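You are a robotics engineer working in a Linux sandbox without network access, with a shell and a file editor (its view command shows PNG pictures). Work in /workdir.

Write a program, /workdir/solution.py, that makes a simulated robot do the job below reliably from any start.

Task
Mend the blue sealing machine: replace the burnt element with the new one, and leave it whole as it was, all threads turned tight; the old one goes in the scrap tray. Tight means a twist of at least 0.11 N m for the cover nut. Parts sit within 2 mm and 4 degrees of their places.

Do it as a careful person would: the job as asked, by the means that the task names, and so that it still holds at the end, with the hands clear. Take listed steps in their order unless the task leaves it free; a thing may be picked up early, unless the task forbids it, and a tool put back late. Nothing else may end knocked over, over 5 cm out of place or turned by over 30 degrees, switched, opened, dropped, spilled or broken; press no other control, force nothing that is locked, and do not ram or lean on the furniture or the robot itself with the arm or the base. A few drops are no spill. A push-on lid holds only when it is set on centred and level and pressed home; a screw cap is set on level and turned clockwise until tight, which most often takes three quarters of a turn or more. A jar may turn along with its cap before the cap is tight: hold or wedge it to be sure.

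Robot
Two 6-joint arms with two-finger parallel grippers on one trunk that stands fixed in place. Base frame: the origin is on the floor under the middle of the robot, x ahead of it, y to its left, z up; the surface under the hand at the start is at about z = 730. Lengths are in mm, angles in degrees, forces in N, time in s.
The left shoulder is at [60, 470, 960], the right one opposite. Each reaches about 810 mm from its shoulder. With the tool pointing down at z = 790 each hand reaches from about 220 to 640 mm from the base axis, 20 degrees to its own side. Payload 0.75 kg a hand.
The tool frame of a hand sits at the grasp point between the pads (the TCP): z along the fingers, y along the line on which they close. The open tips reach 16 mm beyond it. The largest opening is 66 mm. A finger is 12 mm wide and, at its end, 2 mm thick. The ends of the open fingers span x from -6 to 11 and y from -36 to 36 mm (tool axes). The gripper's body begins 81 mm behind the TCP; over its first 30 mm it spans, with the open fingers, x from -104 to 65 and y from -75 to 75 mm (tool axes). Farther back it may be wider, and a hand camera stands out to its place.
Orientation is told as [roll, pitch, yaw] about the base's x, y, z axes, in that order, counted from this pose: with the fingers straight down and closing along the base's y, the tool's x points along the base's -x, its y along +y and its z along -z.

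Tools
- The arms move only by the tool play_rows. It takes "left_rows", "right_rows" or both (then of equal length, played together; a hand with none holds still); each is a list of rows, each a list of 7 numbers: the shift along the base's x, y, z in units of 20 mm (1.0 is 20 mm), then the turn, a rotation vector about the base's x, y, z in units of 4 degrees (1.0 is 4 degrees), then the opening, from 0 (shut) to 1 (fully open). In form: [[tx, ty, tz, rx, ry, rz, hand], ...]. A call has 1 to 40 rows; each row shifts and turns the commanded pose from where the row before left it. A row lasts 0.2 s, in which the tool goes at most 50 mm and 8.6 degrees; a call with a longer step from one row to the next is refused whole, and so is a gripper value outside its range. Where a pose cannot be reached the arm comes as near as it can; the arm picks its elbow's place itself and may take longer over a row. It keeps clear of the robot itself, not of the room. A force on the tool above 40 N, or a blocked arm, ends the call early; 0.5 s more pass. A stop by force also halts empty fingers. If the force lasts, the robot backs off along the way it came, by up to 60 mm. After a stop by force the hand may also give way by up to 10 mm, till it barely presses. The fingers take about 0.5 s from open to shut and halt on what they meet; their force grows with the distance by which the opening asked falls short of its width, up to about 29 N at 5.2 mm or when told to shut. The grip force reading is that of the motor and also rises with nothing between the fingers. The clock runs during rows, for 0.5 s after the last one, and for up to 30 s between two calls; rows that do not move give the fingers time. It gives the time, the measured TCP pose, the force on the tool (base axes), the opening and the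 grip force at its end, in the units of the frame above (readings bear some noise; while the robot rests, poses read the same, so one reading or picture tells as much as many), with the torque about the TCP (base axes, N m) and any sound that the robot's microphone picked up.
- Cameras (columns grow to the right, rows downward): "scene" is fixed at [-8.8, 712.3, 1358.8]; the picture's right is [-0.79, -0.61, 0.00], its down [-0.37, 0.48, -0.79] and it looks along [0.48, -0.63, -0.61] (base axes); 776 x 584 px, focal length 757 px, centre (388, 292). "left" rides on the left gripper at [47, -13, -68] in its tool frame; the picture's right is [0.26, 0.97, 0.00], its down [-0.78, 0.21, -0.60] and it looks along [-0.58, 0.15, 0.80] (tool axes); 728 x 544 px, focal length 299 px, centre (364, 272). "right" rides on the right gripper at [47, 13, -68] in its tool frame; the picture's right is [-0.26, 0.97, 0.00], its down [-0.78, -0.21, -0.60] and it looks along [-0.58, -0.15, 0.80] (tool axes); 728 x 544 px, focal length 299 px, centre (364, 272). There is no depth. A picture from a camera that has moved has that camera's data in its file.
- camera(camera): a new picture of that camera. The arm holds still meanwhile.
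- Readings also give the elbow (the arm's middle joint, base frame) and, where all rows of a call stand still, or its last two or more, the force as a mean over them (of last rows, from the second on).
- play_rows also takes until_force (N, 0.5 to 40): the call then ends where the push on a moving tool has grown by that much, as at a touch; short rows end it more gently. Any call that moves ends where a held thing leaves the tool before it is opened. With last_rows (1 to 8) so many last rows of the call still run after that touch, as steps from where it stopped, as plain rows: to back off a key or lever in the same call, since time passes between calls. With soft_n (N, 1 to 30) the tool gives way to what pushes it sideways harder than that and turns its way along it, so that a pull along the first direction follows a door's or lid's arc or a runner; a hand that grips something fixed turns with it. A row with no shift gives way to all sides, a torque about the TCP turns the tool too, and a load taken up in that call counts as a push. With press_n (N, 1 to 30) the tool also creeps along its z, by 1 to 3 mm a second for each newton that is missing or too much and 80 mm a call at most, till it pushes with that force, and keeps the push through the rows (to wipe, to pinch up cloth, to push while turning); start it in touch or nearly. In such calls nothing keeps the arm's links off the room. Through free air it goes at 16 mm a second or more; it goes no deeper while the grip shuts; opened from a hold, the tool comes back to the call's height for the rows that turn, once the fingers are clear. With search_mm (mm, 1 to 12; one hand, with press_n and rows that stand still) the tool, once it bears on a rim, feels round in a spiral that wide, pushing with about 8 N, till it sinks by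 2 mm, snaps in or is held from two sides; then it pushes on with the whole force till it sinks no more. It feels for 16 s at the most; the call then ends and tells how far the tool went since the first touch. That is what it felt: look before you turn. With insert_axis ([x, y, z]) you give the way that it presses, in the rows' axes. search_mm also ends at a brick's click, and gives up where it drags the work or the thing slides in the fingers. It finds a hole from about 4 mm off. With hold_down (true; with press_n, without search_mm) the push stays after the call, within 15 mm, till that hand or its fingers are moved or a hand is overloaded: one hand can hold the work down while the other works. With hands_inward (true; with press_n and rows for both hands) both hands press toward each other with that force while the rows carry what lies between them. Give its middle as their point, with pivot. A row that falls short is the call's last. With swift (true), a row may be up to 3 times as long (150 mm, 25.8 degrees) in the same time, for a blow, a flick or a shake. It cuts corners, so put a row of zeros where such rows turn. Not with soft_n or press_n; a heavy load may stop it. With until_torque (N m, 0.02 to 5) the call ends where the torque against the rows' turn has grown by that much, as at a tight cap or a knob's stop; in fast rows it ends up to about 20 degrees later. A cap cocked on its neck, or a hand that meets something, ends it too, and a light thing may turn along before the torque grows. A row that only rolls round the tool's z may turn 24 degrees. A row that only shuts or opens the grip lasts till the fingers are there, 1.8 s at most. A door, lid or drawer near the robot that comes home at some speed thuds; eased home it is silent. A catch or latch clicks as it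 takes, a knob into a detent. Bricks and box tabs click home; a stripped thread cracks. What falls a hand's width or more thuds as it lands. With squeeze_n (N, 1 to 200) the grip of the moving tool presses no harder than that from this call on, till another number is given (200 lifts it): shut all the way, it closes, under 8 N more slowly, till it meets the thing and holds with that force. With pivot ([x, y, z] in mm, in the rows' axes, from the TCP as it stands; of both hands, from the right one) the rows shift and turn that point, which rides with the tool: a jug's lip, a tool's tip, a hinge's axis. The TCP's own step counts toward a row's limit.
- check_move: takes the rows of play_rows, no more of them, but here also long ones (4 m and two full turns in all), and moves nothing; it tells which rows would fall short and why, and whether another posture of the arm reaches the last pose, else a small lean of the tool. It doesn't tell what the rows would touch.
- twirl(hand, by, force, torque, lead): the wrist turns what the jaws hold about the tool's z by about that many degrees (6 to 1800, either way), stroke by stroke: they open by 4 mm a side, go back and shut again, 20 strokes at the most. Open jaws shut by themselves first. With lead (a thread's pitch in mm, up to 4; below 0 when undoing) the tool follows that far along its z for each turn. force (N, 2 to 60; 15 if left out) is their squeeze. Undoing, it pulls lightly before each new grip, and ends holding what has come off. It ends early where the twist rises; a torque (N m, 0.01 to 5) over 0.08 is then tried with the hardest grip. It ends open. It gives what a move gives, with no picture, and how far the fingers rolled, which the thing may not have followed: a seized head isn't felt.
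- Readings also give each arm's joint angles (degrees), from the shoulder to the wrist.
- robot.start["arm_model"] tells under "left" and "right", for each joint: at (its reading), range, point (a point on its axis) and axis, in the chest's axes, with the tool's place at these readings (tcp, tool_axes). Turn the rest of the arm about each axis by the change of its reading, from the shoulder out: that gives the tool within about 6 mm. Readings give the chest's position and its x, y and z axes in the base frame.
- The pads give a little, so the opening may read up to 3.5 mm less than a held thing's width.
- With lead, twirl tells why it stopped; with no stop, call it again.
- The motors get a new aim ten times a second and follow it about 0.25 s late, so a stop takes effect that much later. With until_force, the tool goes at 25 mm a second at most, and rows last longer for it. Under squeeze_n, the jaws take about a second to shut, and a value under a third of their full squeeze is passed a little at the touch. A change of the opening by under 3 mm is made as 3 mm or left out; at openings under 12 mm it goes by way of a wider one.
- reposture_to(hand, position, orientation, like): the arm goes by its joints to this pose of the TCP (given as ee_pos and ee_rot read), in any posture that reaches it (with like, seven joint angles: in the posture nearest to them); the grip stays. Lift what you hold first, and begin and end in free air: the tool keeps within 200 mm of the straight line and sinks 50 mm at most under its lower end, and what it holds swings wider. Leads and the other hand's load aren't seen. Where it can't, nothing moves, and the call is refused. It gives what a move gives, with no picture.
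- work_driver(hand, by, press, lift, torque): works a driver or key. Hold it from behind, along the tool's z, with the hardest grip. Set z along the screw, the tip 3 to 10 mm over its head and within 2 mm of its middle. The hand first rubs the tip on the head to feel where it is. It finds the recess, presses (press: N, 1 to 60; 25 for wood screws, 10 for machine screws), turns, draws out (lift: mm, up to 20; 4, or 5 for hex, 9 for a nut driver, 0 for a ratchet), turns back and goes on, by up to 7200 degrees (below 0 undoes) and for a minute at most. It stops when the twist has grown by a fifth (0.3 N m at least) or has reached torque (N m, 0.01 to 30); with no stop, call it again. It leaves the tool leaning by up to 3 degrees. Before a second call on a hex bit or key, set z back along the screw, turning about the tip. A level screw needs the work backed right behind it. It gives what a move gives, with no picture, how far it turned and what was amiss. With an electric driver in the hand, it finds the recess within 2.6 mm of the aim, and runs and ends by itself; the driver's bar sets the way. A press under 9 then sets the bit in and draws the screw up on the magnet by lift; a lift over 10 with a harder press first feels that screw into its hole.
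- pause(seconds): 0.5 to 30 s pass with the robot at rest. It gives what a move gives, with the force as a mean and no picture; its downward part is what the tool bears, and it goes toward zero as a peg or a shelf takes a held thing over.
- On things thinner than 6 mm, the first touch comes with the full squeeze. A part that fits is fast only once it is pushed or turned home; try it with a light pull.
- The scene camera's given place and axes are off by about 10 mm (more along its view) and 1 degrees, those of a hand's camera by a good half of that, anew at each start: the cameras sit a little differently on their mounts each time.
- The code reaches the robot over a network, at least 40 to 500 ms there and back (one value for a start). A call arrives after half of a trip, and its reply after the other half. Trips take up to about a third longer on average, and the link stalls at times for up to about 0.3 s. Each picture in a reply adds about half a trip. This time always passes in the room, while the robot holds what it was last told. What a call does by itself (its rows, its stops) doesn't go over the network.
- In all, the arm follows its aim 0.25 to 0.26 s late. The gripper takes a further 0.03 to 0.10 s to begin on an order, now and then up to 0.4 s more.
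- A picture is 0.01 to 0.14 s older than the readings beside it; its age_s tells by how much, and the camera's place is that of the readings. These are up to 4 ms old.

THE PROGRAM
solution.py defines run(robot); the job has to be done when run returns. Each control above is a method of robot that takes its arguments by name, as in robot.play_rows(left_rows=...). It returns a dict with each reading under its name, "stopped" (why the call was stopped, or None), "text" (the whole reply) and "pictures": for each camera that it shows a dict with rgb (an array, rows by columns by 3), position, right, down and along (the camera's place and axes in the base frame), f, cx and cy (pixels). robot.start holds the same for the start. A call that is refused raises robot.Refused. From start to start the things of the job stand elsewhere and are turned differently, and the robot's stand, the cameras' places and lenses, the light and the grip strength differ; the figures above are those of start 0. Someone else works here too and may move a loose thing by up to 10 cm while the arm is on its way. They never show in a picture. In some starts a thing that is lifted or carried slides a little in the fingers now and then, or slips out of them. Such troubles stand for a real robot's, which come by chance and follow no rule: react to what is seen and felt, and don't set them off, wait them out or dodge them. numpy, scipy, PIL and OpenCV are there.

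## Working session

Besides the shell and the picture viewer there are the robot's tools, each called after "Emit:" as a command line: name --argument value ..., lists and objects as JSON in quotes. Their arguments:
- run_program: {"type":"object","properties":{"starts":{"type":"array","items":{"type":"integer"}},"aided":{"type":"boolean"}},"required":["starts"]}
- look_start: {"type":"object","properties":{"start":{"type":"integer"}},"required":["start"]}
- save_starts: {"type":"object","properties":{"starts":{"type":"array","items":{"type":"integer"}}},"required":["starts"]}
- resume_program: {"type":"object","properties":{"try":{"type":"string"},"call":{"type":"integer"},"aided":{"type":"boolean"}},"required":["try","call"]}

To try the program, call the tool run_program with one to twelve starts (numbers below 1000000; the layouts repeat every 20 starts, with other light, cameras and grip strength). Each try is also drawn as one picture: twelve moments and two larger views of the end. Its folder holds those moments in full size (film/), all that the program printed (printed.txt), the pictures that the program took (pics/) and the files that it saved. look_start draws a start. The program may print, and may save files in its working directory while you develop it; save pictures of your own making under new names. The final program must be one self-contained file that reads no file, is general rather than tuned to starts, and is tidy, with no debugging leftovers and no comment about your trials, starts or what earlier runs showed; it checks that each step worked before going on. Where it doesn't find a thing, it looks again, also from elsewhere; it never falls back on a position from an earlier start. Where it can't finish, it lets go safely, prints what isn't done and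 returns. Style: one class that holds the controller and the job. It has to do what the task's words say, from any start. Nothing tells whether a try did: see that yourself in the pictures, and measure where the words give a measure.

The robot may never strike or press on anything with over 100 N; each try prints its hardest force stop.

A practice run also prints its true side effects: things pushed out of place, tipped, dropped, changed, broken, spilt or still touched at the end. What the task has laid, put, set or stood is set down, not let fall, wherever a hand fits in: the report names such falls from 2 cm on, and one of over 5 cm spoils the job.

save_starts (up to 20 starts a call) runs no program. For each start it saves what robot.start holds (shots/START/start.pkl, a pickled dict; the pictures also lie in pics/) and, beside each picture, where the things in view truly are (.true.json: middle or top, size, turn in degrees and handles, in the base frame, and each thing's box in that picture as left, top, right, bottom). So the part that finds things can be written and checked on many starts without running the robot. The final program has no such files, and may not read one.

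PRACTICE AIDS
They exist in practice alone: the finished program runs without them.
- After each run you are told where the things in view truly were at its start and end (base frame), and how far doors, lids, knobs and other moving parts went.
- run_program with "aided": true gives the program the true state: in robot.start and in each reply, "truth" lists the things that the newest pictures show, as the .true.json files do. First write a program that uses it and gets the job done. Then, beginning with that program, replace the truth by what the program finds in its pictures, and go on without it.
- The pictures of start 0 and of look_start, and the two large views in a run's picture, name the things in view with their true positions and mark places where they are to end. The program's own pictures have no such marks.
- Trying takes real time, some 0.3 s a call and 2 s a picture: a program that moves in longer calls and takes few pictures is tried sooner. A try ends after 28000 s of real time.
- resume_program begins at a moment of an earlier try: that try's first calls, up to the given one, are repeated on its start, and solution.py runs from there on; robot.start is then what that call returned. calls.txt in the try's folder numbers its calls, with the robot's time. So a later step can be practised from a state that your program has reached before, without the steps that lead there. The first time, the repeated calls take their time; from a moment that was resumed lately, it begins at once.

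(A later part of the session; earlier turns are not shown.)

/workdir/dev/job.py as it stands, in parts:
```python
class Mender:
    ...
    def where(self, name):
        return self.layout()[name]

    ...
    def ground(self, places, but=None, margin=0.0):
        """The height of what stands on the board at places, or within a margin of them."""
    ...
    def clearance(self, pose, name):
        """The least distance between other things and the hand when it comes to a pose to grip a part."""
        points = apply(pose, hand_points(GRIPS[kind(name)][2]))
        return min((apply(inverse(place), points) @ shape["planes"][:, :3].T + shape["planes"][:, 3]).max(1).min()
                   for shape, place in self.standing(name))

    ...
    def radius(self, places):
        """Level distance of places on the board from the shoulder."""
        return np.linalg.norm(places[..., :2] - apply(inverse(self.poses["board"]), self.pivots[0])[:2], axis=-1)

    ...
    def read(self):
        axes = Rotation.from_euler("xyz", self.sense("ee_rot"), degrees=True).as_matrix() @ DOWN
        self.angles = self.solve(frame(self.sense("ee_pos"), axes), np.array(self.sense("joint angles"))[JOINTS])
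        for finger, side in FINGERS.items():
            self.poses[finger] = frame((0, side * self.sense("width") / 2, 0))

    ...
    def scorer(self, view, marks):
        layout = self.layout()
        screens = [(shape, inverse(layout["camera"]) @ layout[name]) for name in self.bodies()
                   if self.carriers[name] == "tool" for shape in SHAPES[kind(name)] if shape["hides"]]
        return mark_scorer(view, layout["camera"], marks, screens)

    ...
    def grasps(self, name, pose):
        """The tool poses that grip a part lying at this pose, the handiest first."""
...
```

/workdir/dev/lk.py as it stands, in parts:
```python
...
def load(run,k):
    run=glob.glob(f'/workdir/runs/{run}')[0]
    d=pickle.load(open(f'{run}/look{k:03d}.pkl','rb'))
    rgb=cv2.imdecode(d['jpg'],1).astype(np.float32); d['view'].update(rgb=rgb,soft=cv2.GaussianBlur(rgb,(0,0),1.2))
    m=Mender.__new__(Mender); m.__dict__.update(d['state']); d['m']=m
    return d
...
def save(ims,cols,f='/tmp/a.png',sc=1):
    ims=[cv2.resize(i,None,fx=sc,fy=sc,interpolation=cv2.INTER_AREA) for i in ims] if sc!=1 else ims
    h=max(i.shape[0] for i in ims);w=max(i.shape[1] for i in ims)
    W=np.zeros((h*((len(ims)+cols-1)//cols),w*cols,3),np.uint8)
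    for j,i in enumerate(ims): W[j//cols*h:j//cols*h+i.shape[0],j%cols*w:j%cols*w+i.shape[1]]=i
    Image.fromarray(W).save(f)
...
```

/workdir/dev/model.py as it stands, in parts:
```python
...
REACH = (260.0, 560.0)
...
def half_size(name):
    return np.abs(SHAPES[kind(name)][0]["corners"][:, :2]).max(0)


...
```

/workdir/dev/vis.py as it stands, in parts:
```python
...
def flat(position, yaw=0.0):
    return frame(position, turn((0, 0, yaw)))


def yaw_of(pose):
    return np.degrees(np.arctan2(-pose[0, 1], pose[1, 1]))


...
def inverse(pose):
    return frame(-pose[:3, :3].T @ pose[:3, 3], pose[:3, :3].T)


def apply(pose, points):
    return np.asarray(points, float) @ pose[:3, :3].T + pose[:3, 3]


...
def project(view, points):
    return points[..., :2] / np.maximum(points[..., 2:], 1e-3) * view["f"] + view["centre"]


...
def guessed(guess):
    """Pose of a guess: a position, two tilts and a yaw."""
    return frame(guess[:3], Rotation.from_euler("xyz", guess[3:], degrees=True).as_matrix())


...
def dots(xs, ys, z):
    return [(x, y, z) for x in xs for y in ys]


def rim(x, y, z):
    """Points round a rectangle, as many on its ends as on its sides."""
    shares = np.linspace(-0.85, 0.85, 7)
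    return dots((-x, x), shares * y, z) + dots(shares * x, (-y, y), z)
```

```bash
cd /workdir; for s in 67 68 78; do echo S$s; grep -E "^==|^look|truth" runs/041_start$s/log.txt | awk '/checkpoint park_nut1/{f=1} f' | grep -vE "nut [12]:" | cut -c1-170 | head -24; done
```

```text
S67
== checkpoint park_nut1 154 316.1
look 43 [158] board:0.96/378[ 0.14  0.09 -0.1 ] sealer:0.96/378[0.76 0.76 0.56]
look 52 [240] board:0.91/162[-0.62 -0.03 -0.15] sealer:0.91/162[-0.28 -0.32 -0.07]
look 53 [242] board:0.35/4[ 0.58 -0.08  0.01] sealer:0.35/4[ 0.    2.34 -0.12]
look 54 [244] board:0.85/74[-0.23 -0.08 -0.06] sealer:0.85/74[ 0.85  0.2  -0.39]
look 55 [246] board:0.98/38[ 0.01 -0.01 -0.  ] sealer:0.98/38[-0.09  1.05  0.27]
== MISHAP park ('nut 2',) RuntimeError('there is no room for the nut 2') find_room <- park <- wrapped
   truth new(315,-50,756;-90;0) cover(424,-160,803;-88;0) cap(420,-72,815;-87;0) cap(428,-248,815;-87;0) nut(308,-552,748;149;0) nut(454,-201,813;140;0) old(424,-160,805;
== checkpoint mishap1 246 503.3
look 56 [250] board:0.97/389[ 0.31 -0.   -0.15] sealer:0.97/389[-0.54 -0.09  0.4 ]
look 59 [269] board:0.91/162[-0.58 -0.01 -0.18] sealer:0.91/162[-0.74  0.22 -0.08]
look 60 [271] board:0.00/0[0. 0. 0.] sealer:0.00/0[0. 1. 0.]
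look 61 [273] board:0.85/76[-0.23 -0.1  -0.04] sealer:0.85/76[ 1.22 -0.14 -0.46]
look 62 [275] board:0.97/38[ 0.15 -0.03 -0.01] sealer:0.97/38[-0.13  1.27  0.38]
== MISHAP park ('nut 2',) RuntimeError('there is no room for the nut 2') find_room <- park <- wrapped
   truth new(315,-50,756;-90;0) cover(424,-160,803;-88;0) cap(420,-72,815;-87;0) cap(428,-248,815;-87;0) nut(308,-552,748;149;0) nut(454,-201,813;115;0) old(424,-160,805;
== checkpoint mishap2 275 564.2
look 63 [279] board:0.98/380[ 0.15  0.18 -0.22] sealer:0.98/380[-0.74  0.29  0.56]
look 66 [297] board:0.92/161[-0.31 -0.03 -0.19] sealer:0.92/161[-0.35 -0.45 -0.02]
look 67 [299] board:0.98/379[ 0.08  0.17 -0.22] sealer:0.98/379[0.26 0.56 0.05]
look 68 [301] board:0.82/386[ 0.43 -0.   -0.46] sealer:0.82/386[ 0.37 -0.01 -0.11]
look 69 [303] board:0.80/346[ 0.21  0.04 -0.57] sealer:0.80/346[ 0.18 -0.12 -0.  ]
look 70 [307] board:0.85/239[ 0.37 -0.01 -0.38] sealer:0.85/239[-0.71 -0.08  0.15]
look 71 [310] board:0.78/293[ 0.18 -0.01 -0.51] sealer:0.78/293[ 0.43 -0.04 -0.06]
S68
== checkpoint park_nut1 137 263.7
look 36 [140] board:0.97/368[ 0.12  0.08 -0.11] sealer:0.97/368[ 0.39  0.04 -0.22]
look 45 [232] board:0.92/146[-0.22  0.01 -0.11] sealer:0.92/146[ 0.14  0.33 -0.01]
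look 46 [234] board:0.98/381[ 0.16  0.1  -0.04] sealer:0.98/381[-0.26 -0.16  0.03]
look 47 [236] board:1.00/346[-0.04 -0.06 -0.17] sealer:1.00/346[ 0.16 -0.13 -0.04]
look 48 [238] board:0.99/337[ 0.37  0.02 -0.26] sealer:0.99/337[-0.08  0.17 -0.03]
look 49 [242] board:0.98/312[ 0.45  0.01 -0.16] sealer:0.98/312[0.07 0.05 0.03]
look 50 [245] board:1.00/268[ 0.1   0.01 -0.17] sealer:1.00/268[-0.14 -0.14  0.04]
   truth new(315,-50,756;-90;0) cover(424,-161,803;-87;0) cap(420,-73,815;-87;0) cap(428,-248,815;-87;0) nut(274,-111,748;152;0) nut(274,-163,748;141;0) old(424,-161,805;
== checkpoint park_nut2 253 461.5
look 53 [256] board:0.40/5[-0.32  0.05 -0.01] sealer:0.40/5[-0.81 -0.85 -0.2 ]
look 54 [258] board:0.99/332[ 0.13  0.12 -0.09] sealer:0.99/332[ 0.1   0.05 -0.05]
look 55 [260] board:0.91/233[ 0.09 -0.05 -0.09] sealer:0.91/233[ 0.37 -0.38 -0.14]
look 56 [263] board:0.89/236[-0.44  0.04  0.02] sealer:0.89/236[-0.54 -0.48 -0.04]
look 57 [265] board:0.88/239[-0.58  0.02  0.01] sealer:0.88/239[ 0.28 -0.27  0.04]
look 58 [270] board:0.00/0[ 0. -0.  0.] sealer:0.00/0[0. 0. 0.] cover:0.77/242[0.13 0.47 1.04 0.09 0.35 0.02]
look 59 [276] board:0.75/307[-0.03  0.08  0.34] sealer:0.00/0[0. 0. 0.] cover:0.75/307[-1.2  -0.1  -0.    0.08]
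   truth new(315,-50,756;-90;0) cover(333,-544,746;-87;0) cap(420,-73,815;-87;0) cap(428,-248,815;-87;0) nut(274,-111,748;152;0) nut(274,-163,748;141;0) old(424,-160,805;
== checkpoint park_cover 276 511.4
look 60 [279] board:0.84/128[-0.04 -0.13 -0.15] sealer:0.84/128[-0.    1.21  0.12]
look 61 [281] board:0.95/383[ 0.03 -0.07  0.12] sealer:0.95/383[-0.11 -0.03  0.  ]
look 62 [283] board:0.93/197[-0.17 -0.16 -0.47] sealer:0.93/197[ 0.59 -0.05 -0.07]
look 63 [287] board:0.93/182[-0.01 -0.12 -0.36] sealer:0.93/182[ 0.07 -0.07  0.09]
look 64 [291] board:0.83/148[ 0.01 -0.16 -0.35] sealer:0.83/148[-0.37  0.21 -0.11]
S78
== checkpoint park_nut1 136 301.9
look 36 [139] board:0.96/404[0.29 0.04 0.04] sealer:0.96/404[ 0.54  0.31 -0.23]
look 45 [230] board:0.92/178[-0.33  0.03 -0.12] sealer:0.92/178[-0.56  0.02  0.2 ]
look 46 [232] board:0.16/2[-0.13  0.02 -0.01] sealer:0.16/2[-0.58 -0.17 -0.14]
look 47 [234] board:0.98/413[0.37 0.07 0.01] sealer:0.98/413[-0.03 -0.15 -0.21]
look 48 [236] board:0.97/371[0.57 0.05 0.06] sealer:0.97/371[ 0.05 -0.06 -0.06]
look 49 [238] board:0.95/285[0.43 0.1  0.02] sealer:0.95/285[ 0.09  0.03 -0.01]
look 50 [242] board:0.92/253[ 0.36  0.1  -0.15] sealer:0.92/253[-0.06  0.05  0.13]
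look 51 [245] board:0.95/228[-0.12 -0.05  0.05] sealer:0.95/228[-0.1  -0.2  -0.05]
   truth new(315,-50,756;-90;0) cover(422,-161,803;-86;0) cap(417,-73,815;-86;0) cap(428,-249,815;-86;0) nut(272,-149,748;127;0) nut(311,-538,748;151;0) old(422,-161,805;
== checkpoint park_nut2 255 549.5
look 54 [258] board:0.00/0[0. 0. 0.] sealer:0.00/0[0. 0. 0.]
look 55 [260] board:0.87/83[0.21 0.02 0.05] sealer:0.87/83[ 0.27  0.56 -0.08]
look 56 [262] board:1.00/30[-0.04  0.    0.01] sealer:1.00/30[ 0.28  0.29 -0.12]
== MISHAP park ('cover',) RuntimeError('there is no room for the cover') find_room <- park <- wrapped
   truth new(315,-50,756;-90;0) cover(422,-161,803;-86;0) cap(417,-73,815;-86;0) cap(428,-249,815;-86;0) nut(272,-149,748;127;0) nut(311,-538,748;151;0) old(422,-161,805;
== checkpoint mishap1 262 567.0
look 57 [266] board:0.09/1[-0.12  0.02 -0.01] sealer:0.09/1[-0.46 -0.2  -0.11]
look 58 [268] board:0.89/82[-0.12  0.05  0.03] sealer:0.89/82[ 0.23 -0.14  0.06]
look 59 [270] board:0.93/40[ 0.26 -0.02 -0.01] sealer:0.93/40[-0.22 -0.49 -0.29]
== MISHAP park ('cover',) RuntimeError('there is no room for the cover') find_room <- park <- wrapped
   truth new(315,-50,756;-90;0) cover(422,-161,803;-86;0) cap(417,-73,815;-86;0) cap(428,-249,815;-86;0) nut(272,-149,748;127;0) nut(311,-538,748;151;0) old(422,-161,805;
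== checkpoint mishap2 270 589.1
look 60 [274] board:0.09/1[-0.12  0.01 -0.02] sealer:0.09/1[-0.83 -0.   -0.2 ]
```

```bash
cd /workdir; awk '/checkpoint tighten_nut1/{f=1} f' runs/041_start57/log.txt | grep -vE "^      \." | cut -c1-200 | head -70
```

```text
== checkpoint tighten_nut1 569 1062.3
look 124 [571] board:0.80/215[ 0.92 -0.18 -0.17] sealer:0.74/163[ 0.32 -0.56  0.35] nut 2:0.97/52[ 0.73 -0.74  0.03]
look 125 [573] board:0.88/194[-0.1   0.23 -0.05] sealer:0.86/121[1.04 1.32 0.04] nut 2:0.90/73[-0.63  1.05  0.24]
look 126 [576] board:0.78/184[ 0.87 -0.08 -0.17] sealer:0.71/110[ 0.61  0.9  -0.1 ] nut 2:0.90/74[-0.07 -0.2   0.13]
look 127 [580] board:0.76/126[ 0.83  0.04 -0.14] sealer:0.74/49[ 1.53  1.32 -0.17] nut 2:0.77/77[ 0.1  -0.14 -0.05]
look 128 [584] board:0.62/351[-1.36 -0.07  1.77] sealer:0.62/351[-0.66  0.06 -0.03] nut 2:0.81/62[ 0.33 -0.11  0.15]
look 129 [593] board:0.43/297[-0.18 -0.24 -0.3 ] sealer:0.43/297[ 2.38  1.01 -0.76] nut 2:0.51/76[-0.5  -1.38]
   rise 4.62 [[351.0, 232.0, 807.0, 114.0, 0], [407.0, 148.0, 813.0, 149.0, 0]] [[375.0, 190.0, 794.0, -90.0, 0]]
look 130 [603] board:0.64/330[-0.77  0.1  -0.15] sealer:0.64/330[2.21 0.67 0.11] nut 2:0.46/76[-0.28 -0.96]
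   rise 3.65 [[351.0, 232.0, 807.0, 114.0, 0], [407.0, 148.0, 813.0, -174.0, 0]] [[374.0, 190.0, 794.0, -90.0, 0]]
look 131 [611] board:0.64/326[-0.76  0.13 -0.17] sealer:0.64/326[ 0.14  0.14 -0.02] nut 2:0.46/76[-0.22 -0.95]
   rise 2.70 [[351.0, 232.0, 807.0, 114.0, 0], [407.0, 148.0, 812.0, -143.0, 0]] [[374.0, 190.0, 794.0, -90.0, 0]]
look 132 [621] board:0.61/310[-1.05  0.29 -0.3 ] sealer:0.62/310[ 0.12  0.09 -0.01] nut 2:0.43/76[-0.12 -0.67]
look 133 [624] board:0.65/591[-0.64  0.15 -0.16] sealer:0.65/591[-1.79 -0.71  0.05]
look 134 [626] board:0.65/434[-1.56 -0.13  1.75] sealer:0.65/434[-0.63  0.15 -0.09] nut 2:0.48/74[ 0.06 -0.1 ]
   rise 2.60 [[351.0, 232.0, 807.0, 114.0, 0], [407.0, 148.0, 811.0, -106.0, 0]] [[374.0, 190.0, 794.0, -90.0, 0]]
look 135 [637] board:0.66/292[-0.99  0.38 -0.33] sealer:0.66/292[2.51 0.66 0.05] nut 2:0.41/75[-0.05 -1.65]
look 136 [640] board:0.66/576[-0.63  0.13 -0.16] sealer:0.66/576[-1.71 -0.93 -0.06]
look 137 [642] board:0.63/421[-1.63 -0.17  1.75] sealer:0.63/421[-0.72  0.41 -0.08] nut 2:0.42/74[ 0.14 -0.87]
== MISHAP tighten ('nut 2',) RuntimeError('the nut 2 is not on its stud') see_nut <- see_nut <- stroke <- tighten <- wrapped
   truth new(379,190,805;-90;0) cover(380,191,803;-90;0) cap(378,278,815;-89;0) cap(380,102,815;-89;0) nut(351,232,807;114;0) nut(407,148,810;-66;0) old(262,18,746;-89;0) sealer(374,190,794;-90;0) tra
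== checkpoint mishap1 642 1185.3
spot 138 [646] nut 2 in board of 2 0.90 [ 25.2  -41.84  62.7 ] yaw -0.0 tilt 0.0
look 139 [646] board:0.50/680[-0.86  0.03  0.21] sealer:0.46/621[ 1.3  -0.56  0.81] nut 2:0.90/59[ 1.83  0.13 -0.02]
look 140 [648] board:0.61/563[-0.76  0.14 -0.15] sealer:0.61/563[ 0.56 -0.39  0.15]
look 141 [651] board:0.61/414[-1.4   0.43  1.  ] sealer:0.61/414[ 0.43  0.89 -0.1 ] nut 2:0.43/74[ 0.13 -1.94]
look 142 [654] board:0.65/575[-0.82  0.15 -0.07] sealer:0.65/575[-0.39 -1.03  0.04]
look 143 [656] board:0.64/422[-1.65 -0.08  1.78] sealer:0.64/422[-0.78  0.37 -0.07] nut 2:0.44/74[ 0.09 -1.95]
== MISHAP tighten ('nut 2',) RuntimeError('the nut 2 is not on its stud') see_nut <- see_nut <- go_to_nut <- tighten <- wrapped
   truth new(379,190,805;-90;0) cover(380,191,803;-90;0) cap(378,278,815;-89;0) cap(380,102,815;-89;0) nut(351,232,807;114;0) nut(407,148,810;-66;0) old(262,18,746;-89;0) sealer(374,190,794;-90;0) tra
== checkpoint mishap2 656 1209.3
spot 144 [660] nut 2 in board of 2 0.89 [ 25.33 -41.63  62.74] yaw 0.0 tilt 0.0
look 145 [660] board:0.49/676[-0.82  0.05  0.14] sealer:0.45/617[ 1.74 -0.3   0.78] nut 2:0.89/59[ 1.95  0.05 -0.03]
look 146 [662] board:0.59/562[-0.53  0.12 -0.09] sealer:0.59/562[ 0.66 -0.36  0.13]
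look 147 [665] board:0.66/407[-1.26  0.74  0.75] sealer:0.66/407[ 0.69  1.1  -0.06] nut 2:0.43/74[ 0.16 -2.15]
look 148 [668] board:0.65/561[-0.76  0.13 -0.01] sealer:0.65/561[-0.69 -1.18 -0.  ]
look 149 [670] board:0.63/430[-1.84 -0.17  1.72] sealer:0.63/430[-0.67  0.33 -0.02] nut 2:0.44/73[ 0.13 -1.96]
== MISHAP tighten ('nut 2',) RuntimeError('the nut 2 is not on its stud') see_nut <- see_nut <- go_to_nut <- tighten <- wrapped
   truth new(379,190,805;-90;0) cover(380,191,803;-90;0) cap(378,278,815;-89;0) cap(380,102,815;-89;0) nut(351,232,807;114;0) nut(407,148,810;-66;0) old(262,18,746;-89;0) sealer(374,190,794;-90;0) tra
== checkpoint mishap3 670 1233.0
spot 150 [674] nut 2 in board of 2 0.90 [ 25.39 -41.89  63.05] yaw 0.0 tilt 0.0
look 151 [674] board:0.49/679[-0.82  0.02  0.19] sealer:0.45/621[ 1.68 -0.28  0.65] nut 2:0.90/59[ 1.8   0.12 -0.04]
look 152 [676] board:0.59/561[-0.66  0.1  -0.08] sealer:0.59/561[ 0.51 -0.3   0.04]
look 153 [679] board:0.64/415[-1.47  0.    1.46] sealer:0.64/415[-0.2   0.43 -0.03] nut 2:0.45/74[ 0.13 -2.15]
look 154 [682] board:0.65/572[-0.83  0.14 -0.11] sealer:0.65/572[ 0.57 -0.19  0.03]
look 155 [684] board:0.62/420[-1.85 -0.13  1.73] sealer:0.62/420[-0.77  0.21 -0.03] nut 2:0.43/74[ 0.08 -2.28]
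== MISHAP tighten ('nut 2',) RuntimeError('the nut 2 is not on its stud') see_nut <- see_nut <- go_to_nut <- tighten <- wrapped
   truth new(379,190,805;-90;0) cover(380,191,803;-90;0) cap(378,278,815;-89;0) cap(380,102,815;-89;0) nut(351,232,807;114;0) nut(407,148,810;-66;0) old(262,18,746;-89;0) sealer(374,190,794;-90;0) tra
== checkpoint mishap4 684 1256.6
spot 156 [688] nut 2 in board of 2 0.89 [ 25.44 -41.89  63.15] yaw 0.0 tilt 0.0
look 157 [688] board:0.50/672[-1.03 -0.02  0.17] sealer:0.46/613[ 1.7  -0.59  0.71] nut 2:0.88/59[ 1.88  0.01 -0.03]
look 158 [690] board:0.58/559[-0.89  0.12 -0.06] sealer:0.58/559[ 0.78 -0.6   0.08]
look 159 [693] board:0.65/407[-1.38  0.09  1.36] sealer:0.65/407[-0.18  0.67 -0.11] nut 2:0.45/74[ 0.07 -2.27]
   rise 1.86 [[351.0, 232.0, 807.0, 114.0, 0], [407.0, 148.0, 810.0, -66.0, 0]] [[374.0, 190.0, 794.0, -90.0, 0]]
look 160 [701] board:0.63/308[-1.13  0.37 -0.35] sealer:0.63/308[2.02 0.73 0.06] nut 2:0.43/76[-0.07 -1.29]
look 161 [704] board:0.65/584[-0.7   0.15 -0.12] sealer:0.65/584[-1.98 -1.12  0.04]
look 162 [706] board:0.61/423[-1.46 -0.08  1.69] sealer:0.61/423[-0.53  0.24 -0.07] nut 2:0.43/74[ 0.08 -0.69]
== MISHAP tighten ('nut 2',) RuntimeError('the nut 2 is not on its stud') see_nut <- see_nut <- stroke <- tighten <- wrapped
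   truth new(379,190,805;-90;0) cover(380,191,803;-90;0) cap(378,278,815;-89;0) cap(380,102,815;-89;0) nut(351,232,807;114;0) nut(407,148,809;95;0) old(262,18,746;-89;0) sealer(374,190,794;-90;0) tray
== checkpoint mishap5 706 1295.0
spot 163 [710] nut 2 in board of 2 0.90 [ 25.5  -41.64  62.09] yaw -0.0 tilt 0.0
look 164 [710] board:0.54/590[-1.17  0.21  0.05] sealer:0.50/531[ 0.62 -0.05  0.05] nut 2:0.89/59[2.01 0.3  0.01]
look 165 [712] board:0.59/565[-0.88  0.15 -0.16] sealer:0.59/565[ 0.74 -0.21 -0.01]
look 166 [715] board:0.61/426[-1.42  0.36  0.97] sealer:0.61/426[ 0.29  0.78 -0.07] nut 2:0.44/73[ 0.16 -1.9 ]
look 167 [718] board:0.65/566[-0.53  0.15 -0.07] sealer:0.65/566[-0.64 -0.86  0.12]
look 168 [720] board:0.61/440[-1.56  0.21  1.29] sealer:0.61/440[ 0.15  0.82 -0.08] nut 2:0.46/73[ 0.16 -1.99]
   rise 1.12 [[351.0, 232.0, 807.0, 114.0, 0], [407.0, 148.0, 809.0, 95.0, 0]] [[374.0, 190.0, 794.0, -90.0, 0]]
   wrench -80 False [-0.1   0.04 22.84]
   wrench -80 False [ 2.55  1.61 23.27]
   wrench -80 False [ 2.05  1.32 22.91]
```

```bash
cd /workdir; python3 dev/lk.py 2 1.3 041_start57:129,137,139,136; grep -E "cover:" runs/041_start57/log.txt | tail -4 | cut -c1-200; awk '/checkpoint fit_cover/{f=1} /checkpoint tighten_nut1/{f=0} f' runs/041_start57/log.txt | grep -E "^look|rise" | cut -c1-150
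```

```text
look 108 [439] board:0.78/288[ 0.17  0.3  -0.89] sealer:0.08/26[-0.13 -0.05  0.04] cover:0.85/262[-0.04 -1.45  0.01  0.2 ]
look 109 [443] board:0.81/27[-0.34 -0.16 -0.14] sealer:0.81/27[-0.25  1.58 -0.06] cover:0.77/190[-0.25  0.67 -0.44  0.22 -0.04  0.4 ]
look 110 [455] board:0.77/444[-0.45  0.06 -0.16] sealer:0.77/444[-0.25 -0.25 -0.  ] cover:1.00/127[-0.84  0.54  0.29  0.14  0.24 -0.07]
look 177 [817] board:0.78/550[-0.68  0.1   0.04] sealer:0.78/550[-0.   -0.01 -0.  ] cover:1.00/127[ 1.27  0.02 -0.06  0.02  0.04 -0.02]
look 111 [457] board:0.78/264[ 0.24 -0.06 -0.26] sealer:0.74/212[ 0.03 -0.24  0.01] nut 1:0.98/52[ 0.54 -0.85  0.07]
look 112 [459] board:0.80/170[-0.03  0.42 -0.05] sealer:0.70/97[-0.81  1.14 -0.21] nut 1:0.93/73[-0.33  0.92  0.15]
look 113 [463] board:0.74/144[ 0.25 -0.01  0.03] sealer:0.61/70[1.47 1.21 0.28] nut 1:0.87/74[-0.42 -0.06  0.05]
look 114 [466] board:0.82/88[ 0.51 -0.04 -0.06] sealer:0.89/11[-0.    1.22  0.44] nut 1:0.80/77[ 0.17 -0.24  0.01]
look 115 [470] board:0.78/86[ 0.55 -0.02 -0.16] sealer:0.78/86[-0.48  0.02  0.02] nut 1:0.51/62[ 0.54 -0.14  0.04]
look 116 [478] board:0.82/168[-0.39  0.27 -0.27] sealer:0.82/168[ 0.06  0.49 -0.07] nut 1:0.88/77[-0.25  1.28]
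   rise 7.28 [[352.0, 232.0, 813.0, 137.0, 0], [306.0, 299.0, 748.0, 149.0, 0]] [[375.0, 190.0, 794.0, -90.0, 0]]
look 117 [488] board:0.79/166[-0.29  0.24 -0.26] sealer:0.79/166[-0.18 -0.08  0.  ] nut 1:0.84/77[-0.27 -0.83]
   rise 6.45 [[352.0, 232.0, 813.0, 164.0, 0], [306.0, 299.0, 748.0, 149.0, 0]] [[375.0, 190.0, 794.0, -90.0, 0]]
look 118 [496] board:0.79/166[-0.23  0.23 -0.32] sealer:0.79/166[ 0.3  -0.03 -0.11] nut 1:0.81/77[-0.37 -0.96]
   rise 5.49 [[352.0, 232.0, 812.0, -171.0, 0], [306.0, 299.0, 748.0, 149.0, 0]] [[375.0, 190.0, 794.0, -90.0, 0]]
look 119 [504] board:0.80/164[-0.29  0.24 -0.35] sealer:0.80/164[0.18 0.49 0.03] nut 1:0.83/77[-0.56 -0.89]
   rise 4.60 [[352.0, 232.0, 811.0, -145.0, 0], [306.0, 299.0, 748.0, 149.0, 0]] [[375.0, 190.0, 794.0, -90.0, 0]]
look 120 [512] board:0.73/166[ 1.29 -0.24 -0.1 ] sealer:0.73/166[-0.56 -1.15  0.08] nut 1:0.74/77[ 0.07 -2.37]
   rise 2.23 [[352.0, 232.0, 810.0, -118.0, 0], [306.0, 299.0, 748.0, 149.0, 0]] [[375.0, 190.0, 794.0, -90.0, 0]]
look 121 [523] board:0.71/164[ 1.29 -0.21 -0.09] sealer:0.71/164[ 0.28 -0.27  0.02] nut 1:0.76/76[ 0.02 -1.07]
   rise 1.16 [[352.0, 232.0, 809.0, -84.0, 0], [306.0, 299.0, 748.0, 149.0, 0]] [[375.0, 190.0, 794.0, -90.0, 0]]
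look 122 [531] board:0.76/165[ 1.61 -0.23  0.  ] sealer:0.76/165[-0.25  0.25  0.04] nut 1:0.81/76[ 0.14 -0.93]
   rise 0.22 [[352.0, 232.0, 808.0, -57.0, 0], [306.0, 299.0, 748.0, 149.0, 0]] [[375.0, 190.0, 794.0, -90.0, 0]]
look 123 [569] board:0.63/536[-0.41  0.08 -0.23] sealer:0.63/536[-0.12  0.15  0.3 ] nut 1:0.89/70[-0.07 -0.16  0.51]
```

View /tmp/a.png

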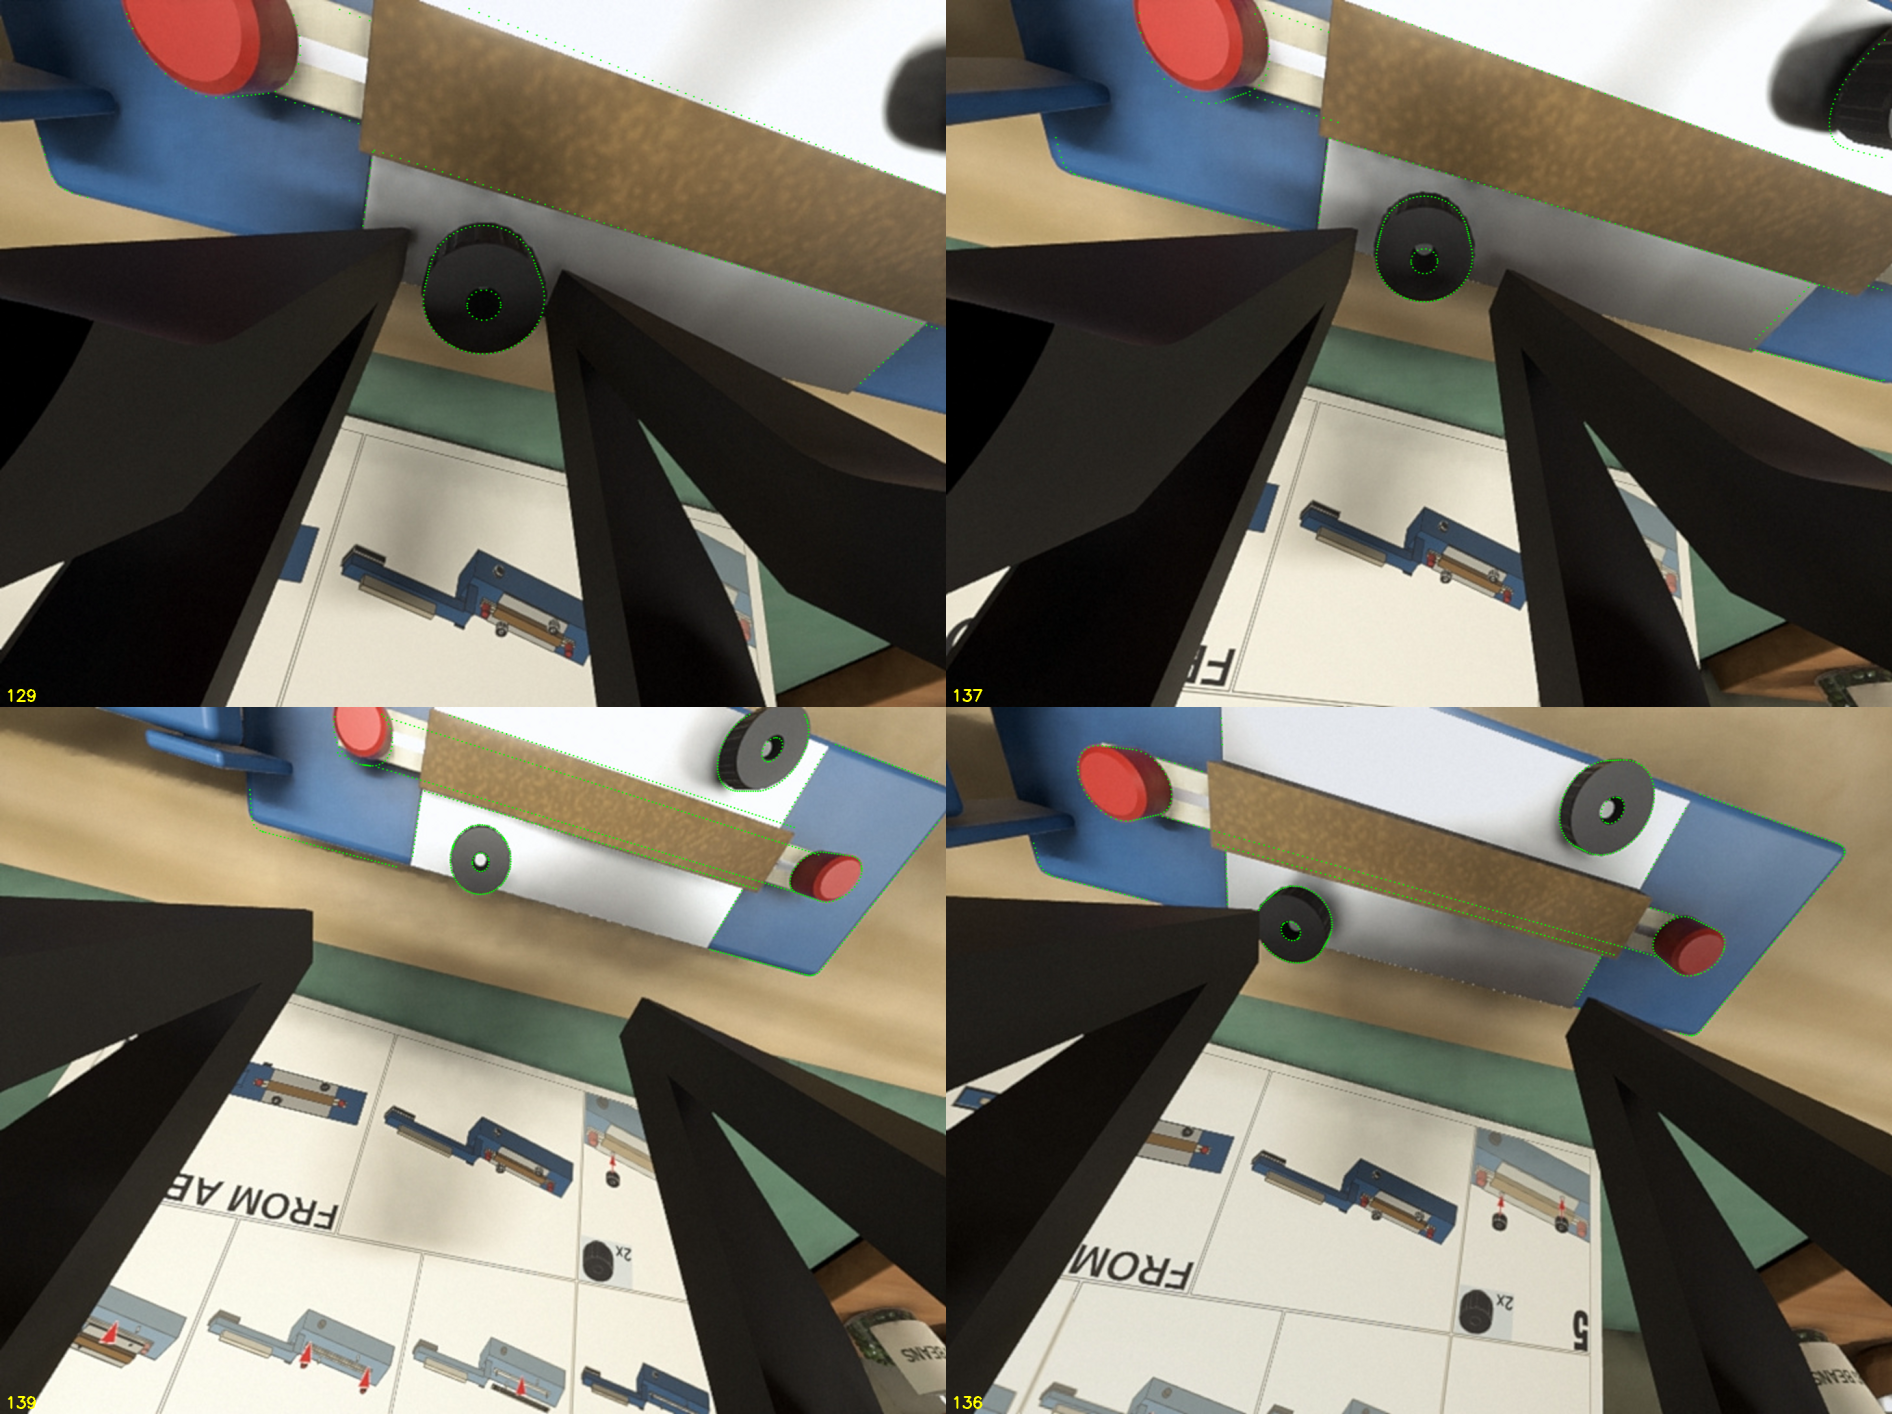

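```bash
cd /workdir; grep -n -A14 "def fit_view" dev/job.py | tail -10; python3 dev/lk.py 3 0.85 041_start67:52,53,54,55 041_start78:45,54
```

```text
298-
299-        def poses(x, which=names):
300-            layout = self.layout(dict(zip(doubts, x.reshape(-1, 6))))
301-            back = inverse(layout["camera"])
302-            return [back @ layout[name] for name in which]
303-
304-        start = np.zeros((len(doubts), 6))
305-        for index, name in enumerate(doubts):
306-            if name in names:
307-                placed = poses(start)
```

View /tmp/a.png

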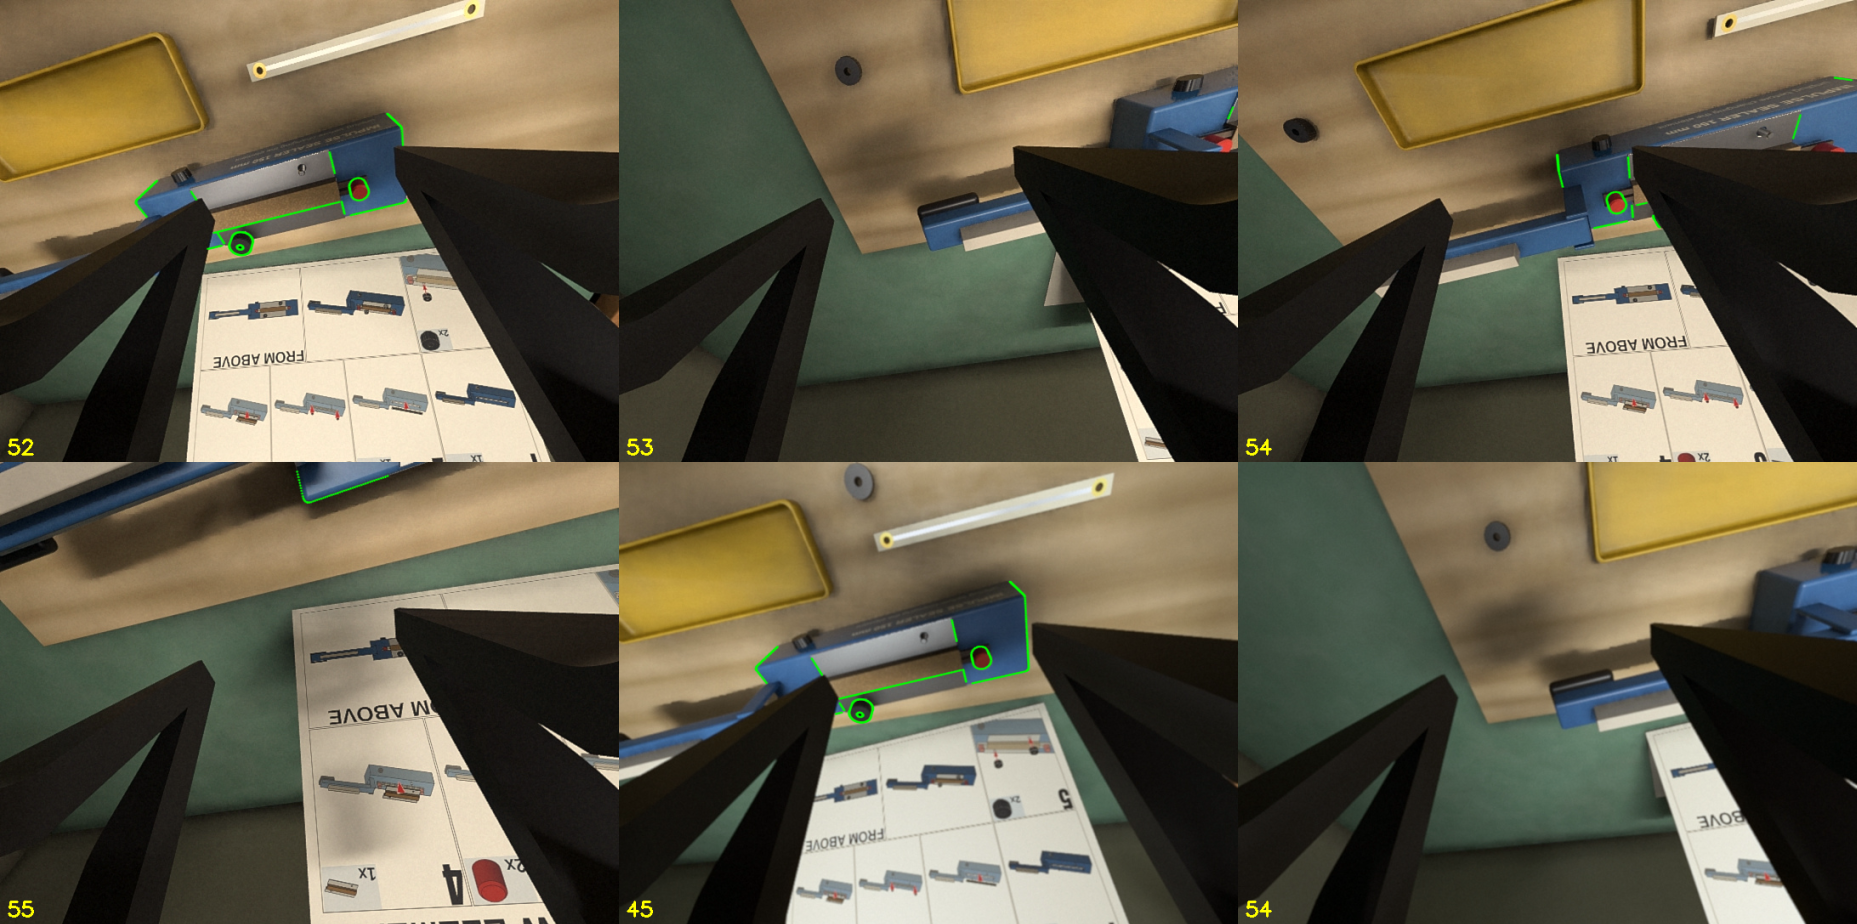

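```bash
cd /workdir; cat > /tmp/t9.py <<'E'
exec(open('/workdir/dev/lk.py').read().split("if __name__")[0])
ims=[]
for run,k,name in [('041_start67',52,'nut 2'),('041_start67',53,'nut 2'),('041_start67',54,'nut 2'),('041_start78',45,'nut 2'),('041_start68',60,'cap 1'),('041_start78',54,'cover')]:
    d=load(run,k); m=d['m']; view=d['view']
    half, yaw = half_size(name), yaw_of(m.where("sealer"))
    x, y = half + (10, 10) if name == "cover" else (22, 26)
    marks = [("wood", dots(np.linspace(-x, x, 9), np.linspace(-y, y, 13), 0))]
    rooms=np.array([(a,b,0,0,0,yaw) for a in range(-260,110,6) for b in range(-470,430,6)],float)
    reach=(m.radius(rooms) > REACH[0]) & (m.radius(rooms) < REACH[1])
    wood=m.scorer(view, marks)(rooms) > 0.93
    edges = rooms[:, None, :3] + apply(flat((0, 0, 0), yaw), rim(*half, 0))
    gr=m.ground(edges, name, 22).max(1) == 0
    im=view['rgb'].clip(0,255).astype(np.uint8).copy()
    px=project(view,apply(inverse(m.where('camera')),rooms[:,:3]))
    for r,p,a,b,c in zip(rooms,px,reach,wood,gr):
        if not b: continue
        col=(0,0,255) if not a else (255,0,0) if not c else (0,255,0) if m.clearance(m.grasps(name,guessed(r))[0],name)>8 else (255,0,255)
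        cv2.circle(im,tuple(int(v) for v in p),2,col,-1)
    ims.append(im)
save(ims,3,sc=.85)
E
python3 /tmp/t9.py
```

```text
(no output)
```

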